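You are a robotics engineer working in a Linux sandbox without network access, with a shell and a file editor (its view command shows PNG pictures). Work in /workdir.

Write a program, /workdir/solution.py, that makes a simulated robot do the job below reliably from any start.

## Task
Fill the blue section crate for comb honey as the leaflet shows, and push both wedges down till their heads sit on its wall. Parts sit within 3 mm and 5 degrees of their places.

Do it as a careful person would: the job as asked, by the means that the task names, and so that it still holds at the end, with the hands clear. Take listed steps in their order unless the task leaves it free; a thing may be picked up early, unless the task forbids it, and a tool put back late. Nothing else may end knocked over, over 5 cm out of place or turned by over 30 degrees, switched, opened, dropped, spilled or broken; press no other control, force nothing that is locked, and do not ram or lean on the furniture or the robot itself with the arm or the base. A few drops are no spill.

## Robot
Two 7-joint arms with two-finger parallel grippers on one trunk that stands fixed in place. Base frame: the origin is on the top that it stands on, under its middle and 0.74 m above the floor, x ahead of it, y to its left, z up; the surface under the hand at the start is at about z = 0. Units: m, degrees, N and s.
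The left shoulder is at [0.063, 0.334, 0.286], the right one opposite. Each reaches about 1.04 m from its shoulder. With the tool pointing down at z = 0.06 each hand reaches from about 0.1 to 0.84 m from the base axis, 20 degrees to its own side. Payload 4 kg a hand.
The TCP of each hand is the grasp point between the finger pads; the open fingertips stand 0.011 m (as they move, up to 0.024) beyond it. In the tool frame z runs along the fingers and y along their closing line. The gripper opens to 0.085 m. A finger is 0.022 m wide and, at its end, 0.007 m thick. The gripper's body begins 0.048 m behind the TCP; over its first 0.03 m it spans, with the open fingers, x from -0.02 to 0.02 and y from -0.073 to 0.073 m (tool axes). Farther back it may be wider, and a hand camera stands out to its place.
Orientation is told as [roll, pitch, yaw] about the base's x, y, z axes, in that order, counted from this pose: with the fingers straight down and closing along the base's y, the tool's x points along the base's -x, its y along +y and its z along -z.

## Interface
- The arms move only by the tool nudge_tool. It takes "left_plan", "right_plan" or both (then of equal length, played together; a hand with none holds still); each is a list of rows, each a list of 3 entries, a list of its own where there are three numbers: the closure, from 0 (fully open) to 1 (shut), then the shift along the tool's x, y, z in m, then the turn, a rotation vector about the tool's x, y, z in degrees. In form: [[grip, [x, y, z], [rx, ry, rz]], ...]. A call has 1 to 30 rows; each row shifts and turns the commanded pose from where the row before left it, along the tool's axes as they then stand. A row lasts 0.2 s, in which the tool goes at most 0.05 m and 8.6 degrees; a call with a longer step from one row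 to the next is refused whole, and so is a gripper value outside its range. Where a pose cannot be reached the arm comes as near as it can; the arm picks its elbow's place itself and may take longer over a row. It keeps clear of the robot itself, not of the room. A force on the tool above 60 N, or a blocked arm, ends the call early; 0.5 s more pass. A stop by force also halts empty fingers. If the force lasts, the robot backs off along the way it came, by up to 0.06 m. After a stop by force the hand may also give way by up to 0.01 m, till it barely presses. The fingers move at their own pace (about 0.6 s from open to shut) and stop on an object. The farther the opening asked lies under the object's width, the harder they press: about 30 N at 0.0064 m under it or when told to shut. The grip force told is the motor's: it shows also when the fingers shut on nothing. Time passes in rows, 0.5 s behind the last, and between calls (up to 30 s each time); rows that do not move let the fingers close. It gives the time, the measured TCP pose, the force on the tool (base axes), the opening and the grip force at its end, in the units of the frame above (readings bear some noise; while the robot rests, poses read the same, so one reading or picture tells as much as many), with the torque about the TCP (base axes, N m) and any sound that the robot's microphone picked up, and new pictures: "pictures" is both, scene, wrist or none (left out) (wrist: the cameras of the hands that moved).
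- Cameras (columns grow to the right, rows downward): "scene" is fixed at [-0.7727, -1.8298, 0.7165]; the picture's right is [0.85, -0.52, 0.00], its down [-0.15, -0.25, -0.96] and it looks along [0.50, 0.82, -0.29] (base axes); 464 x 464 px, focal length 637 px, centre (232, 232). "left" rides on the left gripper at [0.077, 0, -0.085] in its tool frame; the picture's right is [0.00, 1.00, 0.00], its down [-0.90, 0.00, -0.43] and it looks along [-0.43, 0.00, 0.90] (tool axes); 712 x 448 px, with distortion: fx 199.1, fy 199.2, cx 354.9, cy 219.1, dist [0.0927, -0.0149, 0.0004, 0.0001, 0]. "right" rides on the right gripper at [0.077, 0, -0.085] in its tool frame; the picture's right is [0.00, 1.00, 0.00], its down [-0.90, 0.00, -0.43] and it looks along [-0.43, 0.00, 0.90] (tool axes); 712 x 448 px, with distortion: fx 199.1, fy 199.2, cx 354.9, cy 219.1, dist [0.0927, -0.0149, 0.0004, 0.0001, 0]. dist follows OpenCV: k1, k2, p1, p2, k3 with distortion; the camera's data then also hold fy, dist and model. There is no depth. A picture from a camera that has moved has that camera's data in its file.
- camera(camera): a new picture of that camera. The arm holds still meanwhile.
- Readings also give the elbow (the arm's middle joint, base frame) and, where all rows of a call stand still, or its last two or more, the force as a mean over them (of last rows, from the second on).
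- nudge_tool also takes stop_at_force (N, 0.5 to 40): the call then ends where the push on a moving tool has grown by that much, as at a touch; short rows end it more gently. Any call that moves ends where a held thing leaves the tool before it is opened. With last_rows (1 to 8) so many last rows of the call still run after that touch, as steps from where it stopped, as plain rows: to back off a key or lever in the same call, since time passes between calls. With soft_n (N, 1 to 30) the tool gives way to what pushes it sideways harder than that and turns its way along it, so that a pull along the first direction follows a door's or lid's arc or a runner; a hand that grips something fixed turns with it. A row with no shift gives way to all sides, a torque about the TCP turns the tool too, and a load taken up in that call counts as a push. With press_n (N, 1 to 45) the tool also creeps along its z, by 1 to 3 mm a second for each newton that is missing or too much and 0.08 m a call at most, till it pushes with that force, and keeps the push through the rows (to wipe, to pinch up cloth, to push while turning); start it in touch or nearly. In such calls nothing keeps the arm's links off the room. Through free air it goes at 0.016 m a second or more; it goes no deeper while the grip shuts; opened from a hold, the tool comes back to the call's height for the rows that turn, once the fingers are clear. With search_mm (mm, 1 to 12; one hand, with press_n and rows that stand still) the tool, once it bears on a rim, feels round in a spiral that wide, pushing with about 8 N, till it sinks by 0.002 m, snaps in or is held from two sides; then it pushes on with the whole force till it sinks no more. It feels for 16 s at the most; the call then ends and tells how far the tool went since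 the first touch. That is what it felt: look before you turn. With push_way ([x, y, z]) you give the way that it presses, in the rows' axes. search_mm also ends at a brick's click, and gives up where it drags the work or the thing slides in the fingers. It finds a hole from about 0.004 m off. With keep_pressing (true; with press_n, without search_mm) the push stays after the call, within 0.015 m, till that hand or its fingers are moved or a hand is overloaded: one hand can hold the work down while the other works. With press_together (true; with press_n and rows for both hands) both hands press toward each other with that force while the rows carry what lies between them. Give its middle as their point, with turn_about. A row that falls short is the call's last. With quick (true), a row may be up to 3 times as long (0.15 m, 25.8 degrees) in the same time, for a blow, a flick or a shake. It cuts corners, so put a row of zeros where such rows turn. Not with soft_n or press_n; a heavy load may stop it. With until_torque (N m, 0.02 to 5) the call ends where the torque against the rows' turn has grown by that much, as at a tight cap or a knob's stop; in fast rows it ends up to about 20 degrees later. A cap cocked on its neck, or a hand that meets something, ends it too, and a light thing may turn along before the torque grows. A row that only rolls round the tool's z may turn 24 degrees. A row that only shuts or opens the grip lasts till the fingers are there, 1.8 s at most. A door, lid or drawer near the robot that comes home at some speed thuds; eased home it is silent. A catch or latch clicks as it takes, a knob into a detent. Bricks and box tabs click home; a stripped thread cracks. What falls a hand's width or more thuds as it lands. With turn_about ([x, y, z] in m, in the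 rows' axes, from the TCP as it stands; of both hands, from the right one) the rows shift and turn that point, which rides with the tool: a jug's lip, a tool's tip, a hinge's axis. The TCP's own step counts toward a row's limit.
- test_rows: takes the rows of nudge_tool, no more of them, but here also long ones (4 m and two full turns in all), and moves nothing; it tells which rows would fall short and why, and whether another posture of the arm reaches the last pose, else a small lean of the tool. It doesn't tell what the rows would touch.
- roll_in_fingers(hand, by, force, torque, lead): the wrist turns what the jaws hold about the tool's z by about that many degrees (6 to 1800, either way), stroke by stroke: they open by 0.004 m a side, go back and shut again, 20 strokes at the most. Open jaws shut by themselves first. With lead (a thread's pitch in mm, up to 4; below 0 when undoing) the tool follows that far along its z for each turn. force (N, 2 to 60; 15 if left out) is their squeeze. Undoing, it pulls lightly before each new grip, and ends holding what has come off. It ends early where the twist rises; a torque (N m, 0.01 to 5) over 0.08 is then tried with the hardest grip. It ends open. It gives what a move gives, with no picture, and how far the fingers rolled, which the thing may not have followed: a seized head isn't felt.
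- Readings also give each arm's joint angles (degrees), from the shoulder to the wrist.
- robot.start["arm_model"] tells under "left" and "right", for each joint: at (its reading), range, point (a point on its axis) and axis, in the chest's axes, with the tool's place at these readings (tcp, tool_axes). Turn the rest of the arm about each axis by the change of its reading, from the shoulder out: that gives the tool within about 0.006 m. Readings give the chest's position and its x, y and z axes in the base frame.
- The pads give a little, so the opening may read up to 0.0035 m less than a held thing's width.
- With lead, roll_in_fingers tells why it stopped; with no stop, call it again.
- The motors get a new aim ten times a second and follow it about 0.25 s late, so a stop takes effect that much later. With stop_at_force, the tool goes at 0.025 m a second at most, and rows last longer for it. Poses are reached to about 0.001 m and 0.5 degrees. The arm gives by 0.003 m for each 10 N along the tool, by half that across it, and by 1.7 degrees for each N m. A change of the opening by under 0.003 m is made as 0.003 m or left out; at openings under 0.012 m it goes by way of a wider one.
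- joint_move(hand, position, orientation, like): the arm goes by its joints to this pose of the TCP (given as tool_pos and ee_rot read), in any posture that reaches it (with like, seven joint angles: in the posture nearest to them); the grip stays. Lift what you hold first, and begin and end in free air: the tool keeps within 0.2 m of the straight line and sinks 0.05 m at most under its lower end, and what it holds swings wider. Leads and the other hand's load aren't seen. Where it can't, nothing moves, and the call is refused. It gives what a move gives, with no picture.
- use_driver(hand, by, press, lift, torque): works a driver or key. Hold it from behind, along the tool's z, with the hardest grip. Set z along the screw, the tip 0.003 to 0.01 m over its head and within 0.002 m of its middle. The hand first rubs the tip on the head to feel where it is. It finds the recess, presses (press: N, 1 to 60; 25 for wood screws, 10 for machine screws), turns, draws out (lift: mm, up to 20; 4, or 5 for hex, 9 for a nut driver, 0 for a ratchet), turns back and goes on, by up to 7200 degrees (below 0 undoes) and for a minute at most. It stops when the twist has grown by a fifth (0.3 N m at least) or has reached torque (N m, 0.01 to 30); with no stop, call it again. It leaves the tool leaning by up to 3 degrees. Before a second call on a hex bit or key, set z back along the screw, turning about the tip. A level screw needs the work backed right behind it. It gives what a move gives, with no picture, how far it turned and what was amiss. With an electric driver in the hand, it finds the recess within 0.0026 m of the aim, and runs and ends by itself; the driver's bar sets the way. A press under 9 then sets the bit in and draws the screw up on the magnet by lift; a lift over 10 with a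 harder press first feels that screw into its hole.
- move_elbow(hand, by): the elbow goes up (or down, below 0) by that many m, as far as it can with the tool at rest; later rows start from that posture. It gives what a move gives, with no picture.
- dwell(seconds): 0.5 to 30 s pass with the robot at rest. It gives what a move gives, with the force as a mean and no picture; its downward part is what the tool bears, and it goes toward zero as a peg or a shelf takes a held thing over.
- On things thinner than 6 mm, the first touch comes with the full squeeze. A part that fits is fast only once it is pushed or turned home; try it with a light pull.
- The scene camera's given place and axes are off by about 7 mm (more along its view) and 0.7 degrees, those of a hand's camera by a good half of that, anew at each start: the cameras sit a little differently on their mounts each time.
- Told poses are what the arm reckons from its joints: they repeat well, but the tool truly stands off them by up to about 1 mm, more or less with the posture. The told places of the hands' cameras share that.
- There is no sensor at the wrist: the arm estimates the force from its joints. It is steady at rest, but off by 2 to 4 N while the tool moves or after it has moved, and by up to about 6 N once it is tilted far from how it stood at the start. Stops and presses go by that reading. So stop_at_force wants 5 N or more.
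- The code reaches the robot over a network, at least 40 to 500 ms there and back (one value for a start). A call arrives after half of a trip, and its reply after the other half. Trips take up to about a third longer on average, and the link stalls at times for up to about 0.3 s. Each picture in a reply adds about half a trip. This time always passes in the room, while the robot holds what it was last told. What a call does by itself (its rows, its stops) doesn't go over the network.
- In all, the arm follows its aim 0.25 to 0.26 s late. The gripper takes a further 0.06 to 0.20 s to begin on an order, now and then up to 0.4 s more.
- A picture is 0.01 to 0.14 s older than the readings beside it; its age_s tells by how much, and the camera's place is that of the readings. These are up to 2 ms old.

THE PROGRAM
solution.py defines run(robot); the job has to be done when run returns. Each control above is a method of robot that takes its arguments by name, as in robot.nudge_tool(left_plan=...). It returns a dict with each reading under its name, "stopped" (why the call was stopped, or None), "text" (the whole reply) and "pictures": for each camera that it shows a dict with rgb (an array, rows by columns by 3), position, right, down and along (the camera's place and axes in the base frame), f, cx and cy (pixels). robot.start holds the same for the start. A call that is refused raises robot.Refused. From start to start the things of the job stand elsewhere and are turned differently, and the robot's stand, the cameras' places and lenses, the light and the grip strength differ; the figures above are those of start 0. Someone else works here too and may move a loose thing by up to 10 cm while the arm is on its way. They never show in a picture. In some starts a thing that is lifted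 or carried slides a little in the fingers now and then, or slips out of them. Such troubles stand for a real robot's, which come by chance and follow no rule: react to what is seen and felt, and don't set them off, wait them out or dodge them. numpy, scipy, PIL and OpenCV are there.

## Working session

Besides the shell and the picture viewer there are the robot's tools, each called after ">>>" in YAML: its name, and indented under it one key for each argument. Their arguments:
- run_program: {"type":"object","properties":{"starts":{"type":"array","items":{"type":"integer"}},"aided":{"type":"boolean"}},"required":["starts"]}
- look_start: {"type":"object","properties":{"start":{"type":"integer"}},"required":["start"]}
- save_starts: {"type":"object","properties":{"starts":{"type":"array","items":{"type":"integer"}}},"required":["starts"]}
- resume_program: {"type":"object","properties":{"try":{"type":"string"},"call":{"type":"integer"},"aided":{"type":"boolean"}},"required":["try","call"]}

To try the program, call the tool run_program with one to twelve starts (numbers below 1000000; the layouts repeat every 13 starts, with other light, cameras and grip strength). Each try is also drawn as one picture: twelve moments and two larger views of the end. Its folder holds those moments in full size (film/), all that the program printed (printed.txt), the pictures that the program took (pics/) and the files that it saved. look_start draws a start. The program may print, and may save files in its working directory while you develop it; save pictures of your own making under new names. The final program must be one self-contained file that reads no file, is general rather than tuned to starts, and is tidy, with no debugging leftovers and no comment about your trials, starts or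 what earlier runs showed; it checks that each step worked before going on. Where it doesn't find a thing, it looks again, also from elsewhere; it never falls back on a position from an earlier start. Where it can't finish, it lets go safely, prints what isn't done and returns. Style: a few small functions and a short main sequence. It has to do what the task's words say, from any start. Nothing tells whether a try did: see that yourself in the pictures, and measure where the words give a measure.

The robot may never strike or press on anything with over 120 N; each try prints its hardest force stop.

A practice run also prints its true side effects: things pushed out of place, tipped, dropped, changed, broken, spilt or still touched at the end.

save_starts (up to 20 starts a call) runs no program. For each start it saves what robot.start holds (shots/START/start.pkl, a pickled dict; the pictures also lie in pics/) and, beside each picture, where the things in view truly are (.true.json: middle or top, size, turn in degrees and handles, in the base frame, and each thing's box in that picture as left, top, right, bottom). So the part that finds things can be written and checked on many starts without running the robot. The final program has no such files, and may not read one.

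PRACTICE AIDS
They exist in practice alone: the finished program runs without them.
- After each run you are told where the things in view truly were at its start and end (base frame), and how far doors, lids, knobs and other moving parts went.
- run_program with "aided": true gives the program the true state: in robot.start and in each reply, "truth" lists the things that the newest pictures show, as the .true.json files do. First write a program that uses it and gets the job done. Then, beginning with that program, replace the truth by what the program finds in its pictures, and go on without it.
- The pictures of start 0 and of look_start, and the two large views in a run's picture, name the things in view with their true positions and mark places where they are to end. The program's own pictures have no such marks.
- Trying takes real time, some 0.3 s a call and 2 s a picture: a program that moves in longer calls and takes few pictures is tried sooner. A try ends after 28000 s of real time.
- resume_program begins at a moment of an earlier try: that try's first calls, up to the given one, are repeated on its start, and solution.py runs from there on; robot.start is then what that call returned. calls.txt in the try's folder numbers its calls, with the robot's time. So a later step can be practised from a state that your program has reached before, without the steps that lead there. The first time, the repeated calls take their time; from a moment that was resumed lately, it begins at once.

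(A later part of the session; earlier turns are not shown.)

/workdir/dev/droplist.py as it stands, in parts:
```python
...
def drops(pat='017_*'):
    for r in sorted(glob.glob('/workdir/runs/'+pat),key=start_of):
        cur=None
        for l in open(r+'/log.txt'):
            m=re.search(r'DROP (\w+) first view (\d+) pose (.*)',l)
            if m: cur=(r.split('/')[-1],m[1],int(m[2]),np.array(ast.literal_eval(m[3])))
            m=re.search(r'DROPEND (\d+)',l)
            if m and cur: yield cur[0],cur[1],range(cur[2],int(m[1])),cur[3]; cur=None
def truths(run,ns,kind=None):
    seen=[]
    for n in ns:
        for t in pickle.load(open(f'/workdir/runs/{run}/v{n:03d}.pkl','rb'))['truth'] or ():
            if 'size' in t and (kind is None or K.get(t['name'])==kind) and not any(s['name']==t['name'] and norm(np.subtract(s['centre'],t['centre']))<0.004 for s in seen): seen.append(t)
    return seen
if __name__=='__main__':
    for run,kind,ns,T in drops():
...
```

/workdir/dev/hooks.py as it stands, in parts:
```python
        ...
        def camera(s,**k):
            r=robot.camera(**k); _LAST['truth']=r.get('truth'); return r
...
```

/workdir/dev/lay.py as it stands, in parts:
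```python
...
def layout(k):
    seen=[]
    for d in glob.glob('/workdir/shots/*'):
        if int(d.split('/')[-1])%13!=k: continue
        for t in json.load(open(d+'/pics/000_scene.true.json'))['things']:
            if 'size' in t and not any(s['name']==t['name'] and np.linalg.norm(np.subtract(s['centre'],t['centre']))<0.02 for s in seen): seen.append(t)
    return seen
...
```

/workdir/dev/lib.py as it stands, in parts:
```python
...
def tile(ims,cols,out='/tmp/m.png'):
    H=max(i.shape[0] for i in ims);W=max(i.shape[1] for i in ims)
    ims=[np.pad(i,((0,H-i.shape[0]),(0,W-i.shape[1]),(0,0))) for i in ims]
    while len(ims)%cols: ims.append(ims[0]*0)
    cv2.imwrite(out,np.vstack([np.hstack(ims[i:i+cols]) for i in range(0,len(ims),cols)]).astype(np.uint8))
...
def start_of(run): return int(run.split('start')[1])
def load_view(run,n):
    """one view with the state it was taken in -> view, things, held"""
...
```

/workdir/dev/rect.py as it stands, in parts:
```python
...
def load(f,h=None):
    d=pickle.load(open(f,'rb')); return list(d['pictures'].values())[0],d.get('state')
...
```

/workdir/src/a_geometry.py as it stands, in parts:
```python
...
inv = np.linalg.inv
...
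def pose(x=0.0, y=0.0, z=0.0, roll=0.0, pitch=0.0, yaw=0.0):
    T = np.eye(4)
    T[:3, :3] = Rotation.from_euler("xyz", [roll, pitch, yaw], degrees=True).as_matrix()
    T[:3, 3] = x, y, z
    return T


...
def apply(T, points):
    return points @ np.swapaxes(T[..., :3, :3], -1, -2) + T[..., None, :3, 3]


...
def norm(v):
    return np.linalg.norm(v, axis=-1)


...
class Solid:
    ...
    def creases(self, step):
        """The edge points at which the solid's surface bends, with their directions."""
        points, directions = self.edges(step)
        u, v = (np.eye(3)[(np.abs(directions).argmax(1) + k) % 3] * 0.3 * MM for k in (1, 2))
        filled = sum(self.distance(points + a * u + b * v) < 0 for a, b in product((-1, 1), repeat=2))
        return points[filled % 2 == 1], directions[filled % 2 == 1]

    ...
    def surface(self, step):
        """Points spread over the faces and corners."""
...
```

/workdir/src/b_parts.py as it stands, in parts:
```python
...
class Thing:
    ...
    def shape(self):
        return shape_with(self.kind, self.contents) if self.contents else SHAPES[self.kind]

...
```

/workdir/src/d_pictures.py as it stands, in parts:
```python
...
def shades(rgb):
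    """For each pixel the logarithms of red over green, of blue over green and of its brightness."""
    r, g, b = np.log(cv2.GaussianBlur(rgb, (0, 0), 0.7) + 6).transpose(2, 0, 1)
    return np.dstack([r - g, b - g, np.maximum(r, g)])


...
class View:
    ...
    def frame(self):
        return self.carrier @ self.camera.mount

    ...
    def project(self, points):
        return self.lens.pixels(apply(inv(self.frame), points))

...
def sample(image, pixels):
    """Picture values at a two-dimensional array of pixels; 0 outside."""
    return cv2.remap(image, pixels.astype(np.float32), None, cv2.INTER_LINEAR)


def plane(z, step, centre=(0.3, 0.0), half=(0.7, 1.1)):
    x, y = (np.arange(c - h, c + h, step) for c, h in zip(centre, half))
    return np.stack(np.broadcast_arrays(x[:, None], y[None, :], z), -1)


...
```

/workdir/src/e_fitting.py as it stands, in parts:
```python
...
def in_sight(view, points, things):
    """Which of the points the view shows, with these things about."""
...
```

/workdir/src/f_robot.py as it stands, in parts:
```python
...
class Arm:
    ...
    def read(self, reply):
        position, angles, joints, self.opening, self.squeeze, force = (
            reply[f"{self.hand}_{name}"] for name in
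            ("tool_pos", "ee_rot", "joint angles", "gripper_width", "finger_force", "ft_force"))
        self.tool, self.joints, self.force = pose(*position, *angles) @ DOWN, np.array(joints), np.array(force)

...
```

```bash
cd /workdir && python - <<'E'
import pickle
d=pickle.load(open('runs/'+__import__('os').listdir('runs')[0]+'/v010.pkl','rb')) if 0 else None
import glob
r=sorted(glob.glob('runs/017*'))[0]
d=pickle.load(open(r+'/v008.pkl','rb'))
for t in d['truth']: print(t)
E
ls dev
```

```text
{'name': 'section crate', 'centre': [0.197, 0.516, 0.038], 'size': [0.228, 0.133, 0.075], 'yaw': 176.0, 'tilt': 0, 'foot_top_z': [0.0, 0.075]}
{'name': 'slotted separator', 'centre': [0.113, 0.74, 0.047], 'size': [0.236, 0.003, 0.074], 'yaw': 112.0, 'tilt': 0, 'foot_top_z': [0.01, 0.084]}
{'name': 'honey section', 'centre': [0.338, 0.195, 0.054], 'size': [0.108, 0.048, 0.108], 'yaw': 90.0, 'tilt': 0, 'foot_top_z': [0.0, 0.108]}
{'name': 'honey section', 'centre': [0.161, 0.224, 0.054], 'size': [0.108, 0.048, 0.108], 'yaw': 98.0, 'tilt': 0, 'foot_top_z': [0.0, 0.108]}
{'name': 'honey section', 'centre': [0.22, 0.379, 0.054], 'size': [0.108, 0.048, 0.108], 'yaw': 19.0, 'tilt': 0, 'foot_top_z': [0.0, 0.108]}
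{'name': 'honey section', 'centre': [0.028, 0.215, 0.054], 'size': [0.108, 0.048, 0.108], 'yaw': -141.0, 'tilt': 0, 'foot_top_z': [0.0, 0.108]}
{'name': 'follower board', 'centre': [0.067, 0.722, 0.078], 'size': [0.216, 0.01, 0.135], 'yaw': 112.0, 'tilt': 0, 'foot_top_z': [0.01, 0.145]}
{'name': 'wedge', 'centre': [0.264, 0.685, 0.051], 'size': [0.024, 0.02, 0.082], 'yaw': 106.0, 'tilt': 0, 'foot_top_z': [0.01, 0.092]}
{'name': 'wedge', 'centre': [0.244, 0.752, 0.051], 'size': [0.024, 0.02, 0.082], 'yaw': 106.0, 'tilt': 0, 'foot_top_z': [0.01, 0.092]}
{'name': 'new disc', 'centre': [0.155, -0.625, 0.009], 'size': [0.082, 0.082, 0.018], 'yaw': 160.0, 'tilt': 0, 'foot_top_z': [0.0, 0.018]}
{'name': 'wedge rack', 'centre': [0.256, 0.719, 0.03], 'size': [0.13, 0.06, 0.06], 'yaw': 106.0, 'tilt': 0, 'foot_top_z': [0.0, 0.06]}
{'name': 'cracked disc', 'centre': [0.285, -0.625, 0.009], 'size': [0.082, 0.082, 0.018], 'yaw': 50.0, 'tilt': 0, 'foot_top_z': [0.0, 0.018]}
base0.py
bench0_009_start0.pkl
bench0_014_start13.pkl
bench10_010_start10.pkl
bench10_014_start23.pkl
bench11_010_start11.pkl
bench11_014_start24.pkl
bench12_010_start12.pkl
bench1_009_start1.pkl
bench1_014_start14.pkl
bench2_009_start2.pkl
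bench2_014_start15.pkl
bench3_010_start3.pkl
bench3_014_start16.pkl
bench4_010_start4.pkl
bench4_014_start17.pkl
bench5_009_start5.pkl
bench5_014_start18.pkl
bench6_010_start6.pkl
bench6_014_start19.pkl
bench7_010_start20.pkl
bench8_010_start8.pkl
bench8_014_start21.pkl
bench9_010_start9.pkl
bench9_014_start22.pkl
brief.sh
build.py
cases.pkl
collect.py
crate_fit.py
dims.py
droplist.py
drops.py
ed.py
fake.py
feas.py
held.py
hooks.py
kin0.py
kin1.py
lay.py
lib.py
mast.py
mont.py
moves.py
rect.py
show.py
slides.py
t_cand.py
t_col.py
t_find.py
t_hand.py
t_load.py
t_pads.py
t_plan.py
t_post.py
t_post2.py
t_post3.py
t_start.py
t_start2.py
t_ver.py
t_wall.py
zoom.py
```

```bash
cd /workdir && export OMP_NUM_THREADS=1 && cat > /tmp/rack.py <<'E'
exec(open('/workdir/dev/droplist.py').read())
# best views of an empty board rack
best=[]
for run in ('017_start9','017_start10','017_start5'):
    L=layout(start_of(run)%13); b=[t for t in L if t['name'] in('slotted separator','follower board')]
    c=np.mean([t['centre'] for t in b],0); c[2]=0.02
    print(run,[t for t in L if t['name']=='board rack'])
    for n in range(70,115):
        try: d=pickle.load(open(f'runs/{run}/v{n:03d}.pkl','rb'))
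        except: continue
        a=d['arms'][d['name']]; F=a['tool']@a['mount']; loc=apply(inv(F),c[None])[0]
        if loc[2]>0 and not any(t[0] in('follower','separator') for t in d['things']) and loc[1]/loc[2]<0.1: best.append((norm(loc)/(loc[2]/norm(loc)),run,n,c,b[0]['yaw']))
best.sort(key=lambda b:b[0]); ims=[]
for _,run,n,c,yaw in best[:6]:
    v,th,h=load_view(run,n); p=v.project(c[None])[0].astype(int); im=cv2.getRectSubPix(v.rgb,(160,130),(float(p[0]),float(p[1])))
    ims.append(cv2.resize(im[...,::-1],None,fx=3,fy=3,interpolation=cv2.INTER_CUBIC).clip(0,255)); print(run,n,round(_,2))
tile(ims,3)
E
python /tmp/rack.py
```

```text
start2 sep 14 h 0.12 depth 0.46 -> d 0.03 z 0.089 tilt 30
start2 sec 24 h 0.14 depth 0.43 -> d 0.05 z 0.054 tilt 0 ; d 0.04 z 0.054 tilt 0
start2 sec 34 h 0.12 depth 0.50 -> d 0.11 z 0.073 tilt 18
start2 sec 44 h 0.11 depth 0.44 -> d 0.20 z 0.047 tilt 90
start2 sec 54 h 0.11 depth 0.59 -> d 0.01 z 0.054 tilt 0
start2 fol 64 h 0.14 depth 0.52 -> d 0.02 z 0.143 tilt 0
start2 wed 74 h 0.12 depth 0.61 -> d 0.07 z 0.010 tilt 90
start2 wed 84 h 0.12 depth 0.53 -> d 0.13 z 0.012 tilt 90
start4 sep 14 h 0.13 depth 0.44 -> d 0.01 z 0.021 tilt 57
start4 sec 24 h 0.12 depth 0.50 -> d 0.76 z -0.716 tilt 90
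start4 sec 34 h 0.13 depth 0.41 -> d 0.09 z 0.059 tilt 90
start4 sec 44 h 0.12 depth 0.56 -> d 0.06 z 0.024 tilt 90
start4 sec 54 h 0.11 depth 0.59 -> d 0.08 z 0.024 tilt 90
start4 fol 64 h 0.15 depth 0.42 -> d 0.04 z 0.033 tilt 69
start4 wed 74 h 0.12 depth 0.55 -> d 0.01 z 0.012 tilt 90
start4 wed 84 h 0.12 depth 0.56 -> d 0.07 z 0.015 tilt 85
start5 sep 14 h 0.11 depth 0.57 -> d 0.00 z 0.051 tilt 0
start5 sec 24 h 0.14 depth 0.54 -> d 0.20 z 0.024 tilt 90
start5 sec 34 h 0.13 depth 0.51 -> d 0.08 z 0.104 tilt 138
start5 sec 44 h 0.13 depth 0.62 -> d 0.56 z -0.716 tilt 90
start5 sec 54 h 0.12 depth 0.59 -> d 0.92 z -0.716 tilt 90 ; d 0.03 z 0.059 tilt 90
start5 fol 64 h 0.13 depth 0.54 -> d 0.16 z 0.005 tilt 90
start5 wed 74 h 0.12 depth 0.49 -> d 0.11 z 0.022 tilt 108
start5 wed 84 h 0.12 depth 0.64 -> d 0.04 z 0.045 tilt 30
start6 sep 14 h 0.14 depth 0.41 -> d 0.04 z 0.008 tilt 87
start6 sec 24 h 0.13 depth 0.49 -> d 0.16 z 0.026 tilt 91 ; d 0.13 z 0.054 tilt 0
start6 sec 34 h 0.13 depth 0.43 -> d 0.11 z 0.059 tilt 90
start6 sec 44 h 0.12 depth 0.33 -> d 0.13 z 0.024 tilt 90
start6 sec 54 h 0.11 depth 0.53 -> d 0.15 z 0.024 tilt 90 ; d 0.06 z 0.054 tilt 90
start6 fol 64 h 0.13 depth 0.30 -> d 0.08 z 0.049 tilt 48
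start6 wed 74 h 0.12 depth 0.36 -> d 0.03 z 0.015 tilt 82
start6 wed 84 h 0.12 depth 0.41 -> d 0.05 z 0.018 tilt 93
start8 sec 46 h 0.13 depth 0.41 -> d 0.07 z 0.105 tilt 96
start8 sec 56 h 0.13 depth 0.50 -> d 0.03 z 0.059 tilt 0 ; d 0.12 z 0.078 tilt 64
start8 sec 66 h 0.12 depth 0.55 -> d 0.11 z 0.029 tilt 89
start8 wed 78 h 0.13 depth 0.59 -> d 0.04 z 0.012 tilt 90
start8 wed 88 h 0.12 depth 0.61 -> d 0.06 z 0.012 tilt 90
start9 sec 78 h 0.13 depth 0.56 -> d 0.01 z 0.121 tilt 48
start9 fol 88 h 0.13 depth 0.40 -> d 0.05 z 0.068 tilt 67
start9 wed 98 h 0.11 depth 0.46 -> d 0.05 z 0.025 tilt 100
start9 wed 108 h 0.12 depth 0.54 -> d 0.07 z 0.012 tilt 90
start10 sec 78 h 0.14 depth 0.63 -> d 0.08 z 0.024 tilt 90
start10 fol 88 h 0.14 depth 0.45 -> d 0.05 z 0.039 tilt 59
start10 wed 98 h 0.12 depth 0.44 -> d 0.03 z 0.018 tilt 90
start10 wed 108 h 0.12 depth 0.55 -> 
start11 sep 14 h 0.13 depth 0.50 -> d 0.04 z 0.077 tilt 90
start11 sec 24 h 0.11 depth 0.58 -> d 0.18 z 0.054 tilt 0 ; d 0.45 z -0.716 tilt 90
start11 sec 34 h 0.11 depth 0.47 -> d 0.02 z 0.054 tilt 0
start11 sec 46 h 0.11 depth 0.63 -> d 0.28 z -0.716 tilt 90
start11 fol 56 h 0.13 depth 0.54 -> d 0.10 z 0.060 tilt 90
start11 wed 67 h 0.13 depth 0.57 -> d 0.05 z 0.010 tilt 90
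start13 sec 46 h 0.12 depth 0.46 -> d 0.17 z 0.054 tilt 0 ; d 0.06 z 0.115 tilt 72
start13 sec 56 h 0.13 depth 0.39 -> d 0.31 z 0.024 tilt 90 ; d 0.10 z 0.105 tilt 90
start13 sec 66 h 0.13 depth 0.38 -> d 0.20 z 0.059 tilt 0 ; d 0.09 z 0.105 tilt 90 ; d 0.21 z 0.024 tilt 90
start13 fol 76 h 0.13 depth 0.33 -> d 0.04 z 0.038 tilt 90
017_start9 []
017_start10 [{'name': 'board rack', 'centre': [0.09, 0.731, 0.021], 'size': [0.16, 0.1, 0.042], 'yaw': 112.0, 'tilt': 0, 'foot_top_z': [0.0, 0.042], 'box': [301, 316, 395, 382]}]
017_start5 [{'name': 'board rack', 'centre': [0.606, 0.51, 0.021], 'size': [0.16, 0.1, 0.042], 'yaw': 59.0, 'tilt': 0, 'foot_top_z': [0.0, 0.042], 'box': [308, 310, 396, 353]}]
017_start9 107 0.26
017_start5 83 0.27
017_start9 97 0.32
017_start9 106 0.33
017_start5 82 0.34
017_start9 96 0.37
```

View /tmp/m.png

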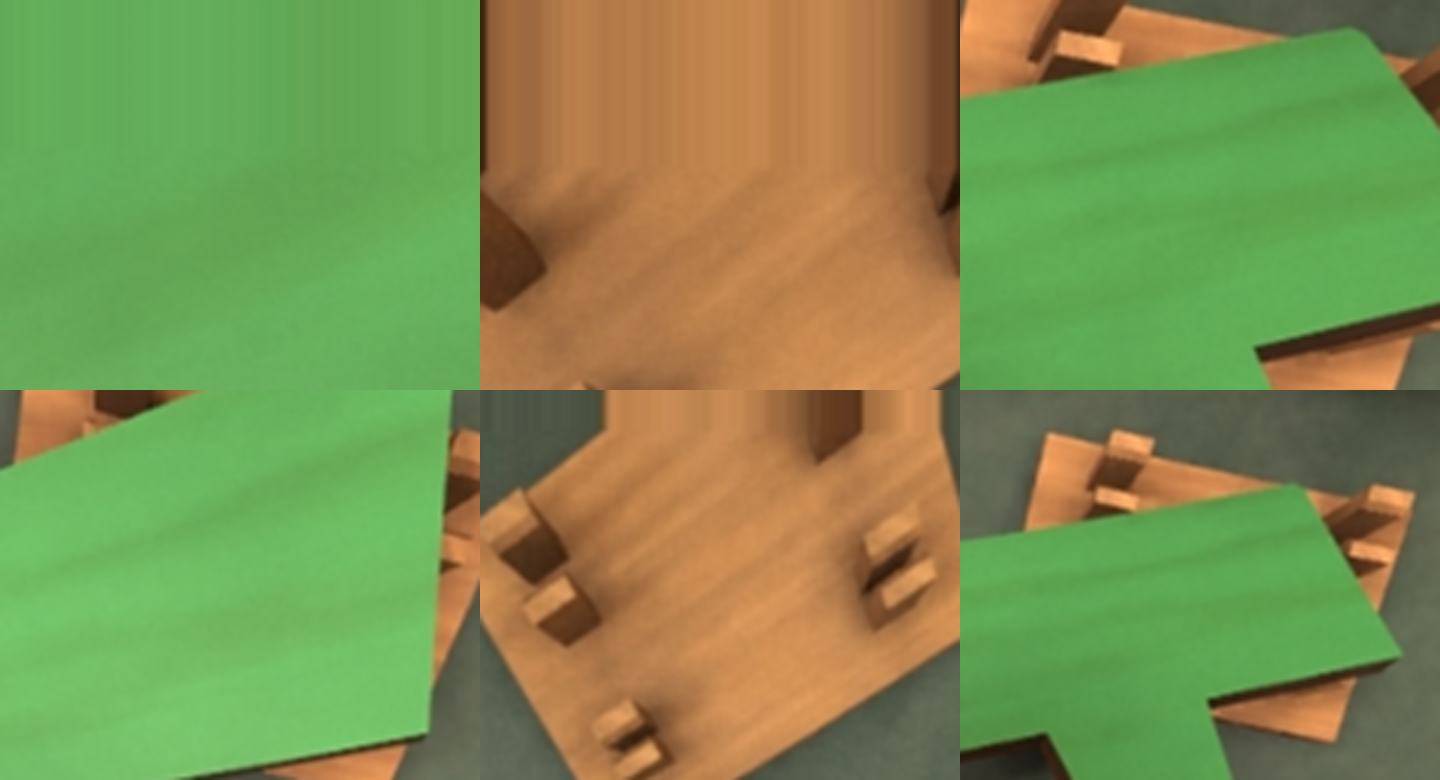

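```bash
cd /workdir && export OMP_NUM_THREADS=1 && sed -i "s/^if __name__=='__main__':/if sys.argv[0].endswith('droplist.py'):/" dev/droplist.py && cat > /tmp/rack.py <<'E'
exec(open('/workdir/dev/droplist.py').read())
ims=[]
L=layout(5); sep,fol=[next(t for t in L if t['name']==k) for k in('slotted separator','follower board')]
R=pose(0.606,0.51,yaw=59); print(apply(inv(R),np.array([sep['centre'],fol['centre']])))
for n in (82,83,72,73):
    v,th,h=load_view('017_start5',n)
    g=plane(0.042,0.0003,(0,0),(0.1,0.065)).transpose(1,0,2)[::-1]
    im=sample(v.rgb,v.project(apply(R,g)))[...,::-1].copy()
    for k in range(-100,101,10):
        x=int((k/1000+0.1)/0.0003); cv2.line(im,(x,0),(x,8 if k%50 else 20),(255,255,255))
    for k in range(-60,61,10):
        y=int((0.065-k/1000)/0.0003); cv2.line(im,(0,y),(8 if k%50 else 20,y),(255,255,255))
    ims.append(im)
tile(ims,2)
E
python /tmp/rack.py
```

```text
[[ 0.001 -0.025  0.047]
 [ 0.     0.025  0.078]]
```

View /tmp/m.png

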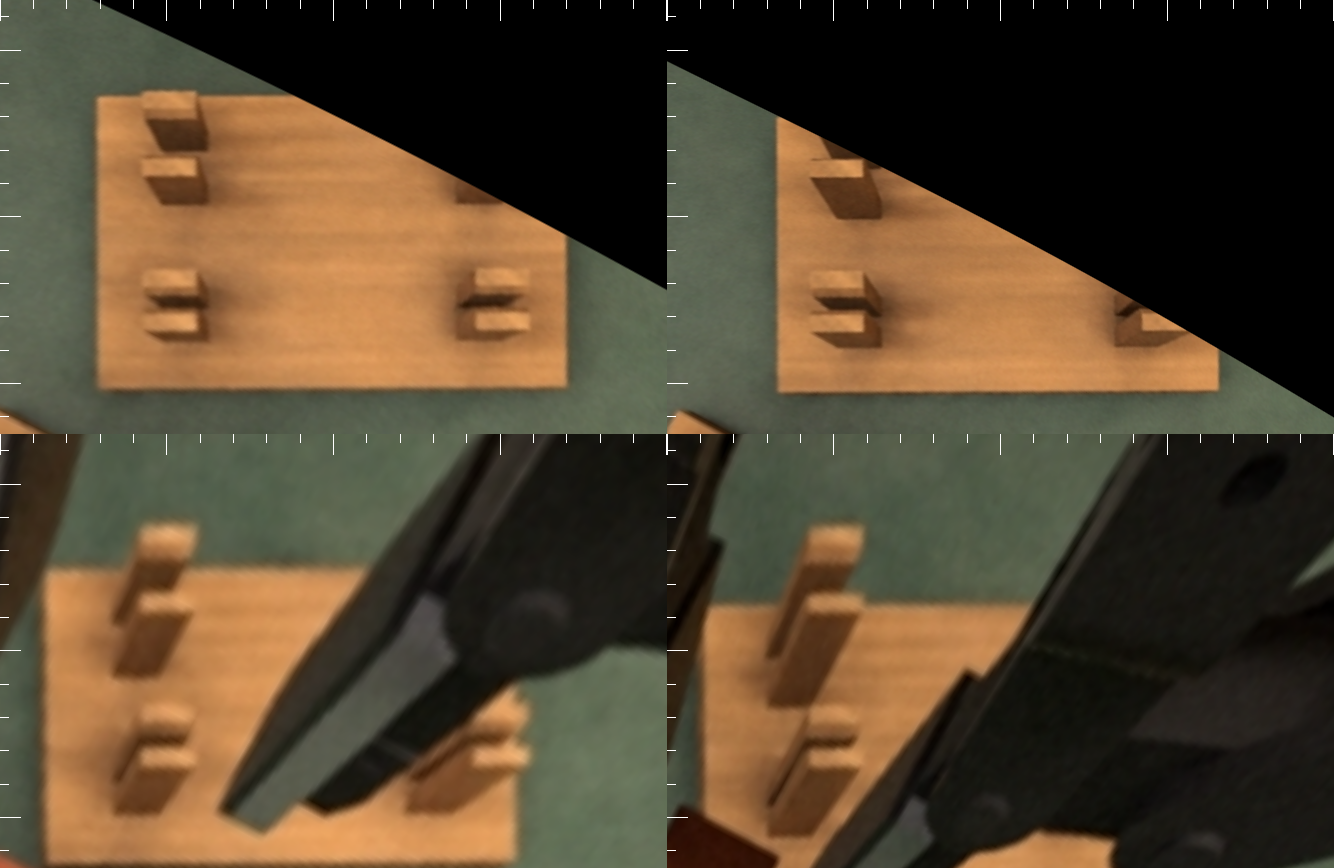

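```bash
cd /workdir && export OMP_NUM_THREADS=1 && cat > /tmp/col.py <<'E'
exec(open('/workdir/dev/droplist.py').read())
S={}
for run in sorted(glob.glob('runs/017*')):
    run=run.split('/')[-1]
    for n in (12,13,14):
        v,th,h=load_view(run,n); sh=(shades(v.rgb)-v.camera.cast).astype(np.float32)
        for t in th:
            p=t.shape.surface(0.006); far=np.min(norm(p[:,None]-t.shape.creases(0.002)[0][None]),1)>0.0035; p=p[far]
            w=apply(t.pose,p); ok=in_sight(v,w,th+([h] if h else []))&(norm(w-v.frame[:3,3])<0.45)
            if not ok.any(): continue
            c=sample(sh,v.project(w[ok])[None])[0]; p=p[ok]
            if t.kind=='section':
                wax=abs(p[:,1])<0.001; top=p[:,2]>0.107
                for k,m in (('wax',wax),('top',top),('side',~wax&~top)): S.setdefault(k,[]).append(c[m])
            else: S.setdefault(t.kind,[]).append(c)
for k,c in S.items():
    c=np.vstack(c); print(k,len(c),*[np.percentile(c[:,i],[5,25,50,75,95]).round(2) for i in range(3)])
E
python /tmp/col.py
cat > /tmp/see.py <<'E'
exec(open('/workdir/dev/droplist.py').read())
ims=[]
for run,n in (('017_start4',44),('017_start10',78),('017_start6',44),('017_start9',78),('017_start5',34),('017_start8',46)):
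    run,kind,ns,T=next(d for d in drops() if d[0]==run and d[2][0]==n)
    before=truths(run,range(3,ns[0]),kind); new=[t for t in truths(run,ns,kind) if not any(norm(np.subtract(s['centre'],t['centre']))<0.004 for s in before)]
    c=np.array(new[0]['centre']); vs=[load_view(run,k)[0] for k in ns]
    v=max(vs,key=lambda v:sample(v.free,v.project(c+0.07*np.vstack([np.eye(3),-np.eye(3)]))[None]).mean()**4/norm(c-v.frame[:3,3]))
    p=v.project(c[None])[0]; im=cv2.getRectSubPix(v.rgb,(200,160),(float(p[0]),float(p[1])))
    ims.append(cv2.resize(im[...,::-1],None,fx=2,fy=2,interpolation=cv2.INTER_CUBIC).clip(0,255))
tile(ims,3)
E
python /tmp/see.py
```

```text
crate 5896 [-0.39 -0.22 -0.06  0.12  0.17] [-0.2  -0.17  0.18  0.28  0.35] [3.81 4.06 4.25 5.17 5.46]
separator 4766 [0.09 0.21 0.37 0.4  0.46] [-0.51 -0.44 -0.39 -0.27 -0.22] [4.01 4.27 4.49 4.67 4.92]
follower 7824 [-0.53 -0.43 -0.33 -0.18  0.36] [-0.76 -0.7  -0.67 -0.63 -0.41] [3.71 4.1  4.29 4.43 4.6 ]
wedge rack 4099 [0.31 0.37 0.42 0.49 0.58] [-0.87 -0.7  -0.56 -0.46 -0.42] [4.07 4.36 4.55 4.96 5.26]
wedge 1251 [0.57 0.68 0.8  0.85 0.96] [-0.96 -0.76 -0.65 -0.5  -0.43] [4.13 4.34 4.51 4.8  5.42]
wax 362 [0.19 0.31 0.32 0.34 0.37] [-1.15 -1.06 -1.   -0.87 -0.35] [3.89 4.12 4.33 4.55 4.93]
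top 921 [-0.05 -0.05  0.01  0.02  0.13] [-0.22 -0.06 -0.02 -0.    0.01] [5.32 5.32 5.33 5.46 5.58]
side 1494 [0.11 0.13 0.15 0.17 0.23] [-0.49 -0.29 -0.25 -0.21 -0.15] [3.96 4.59 4.77 4.92 5.24]
```

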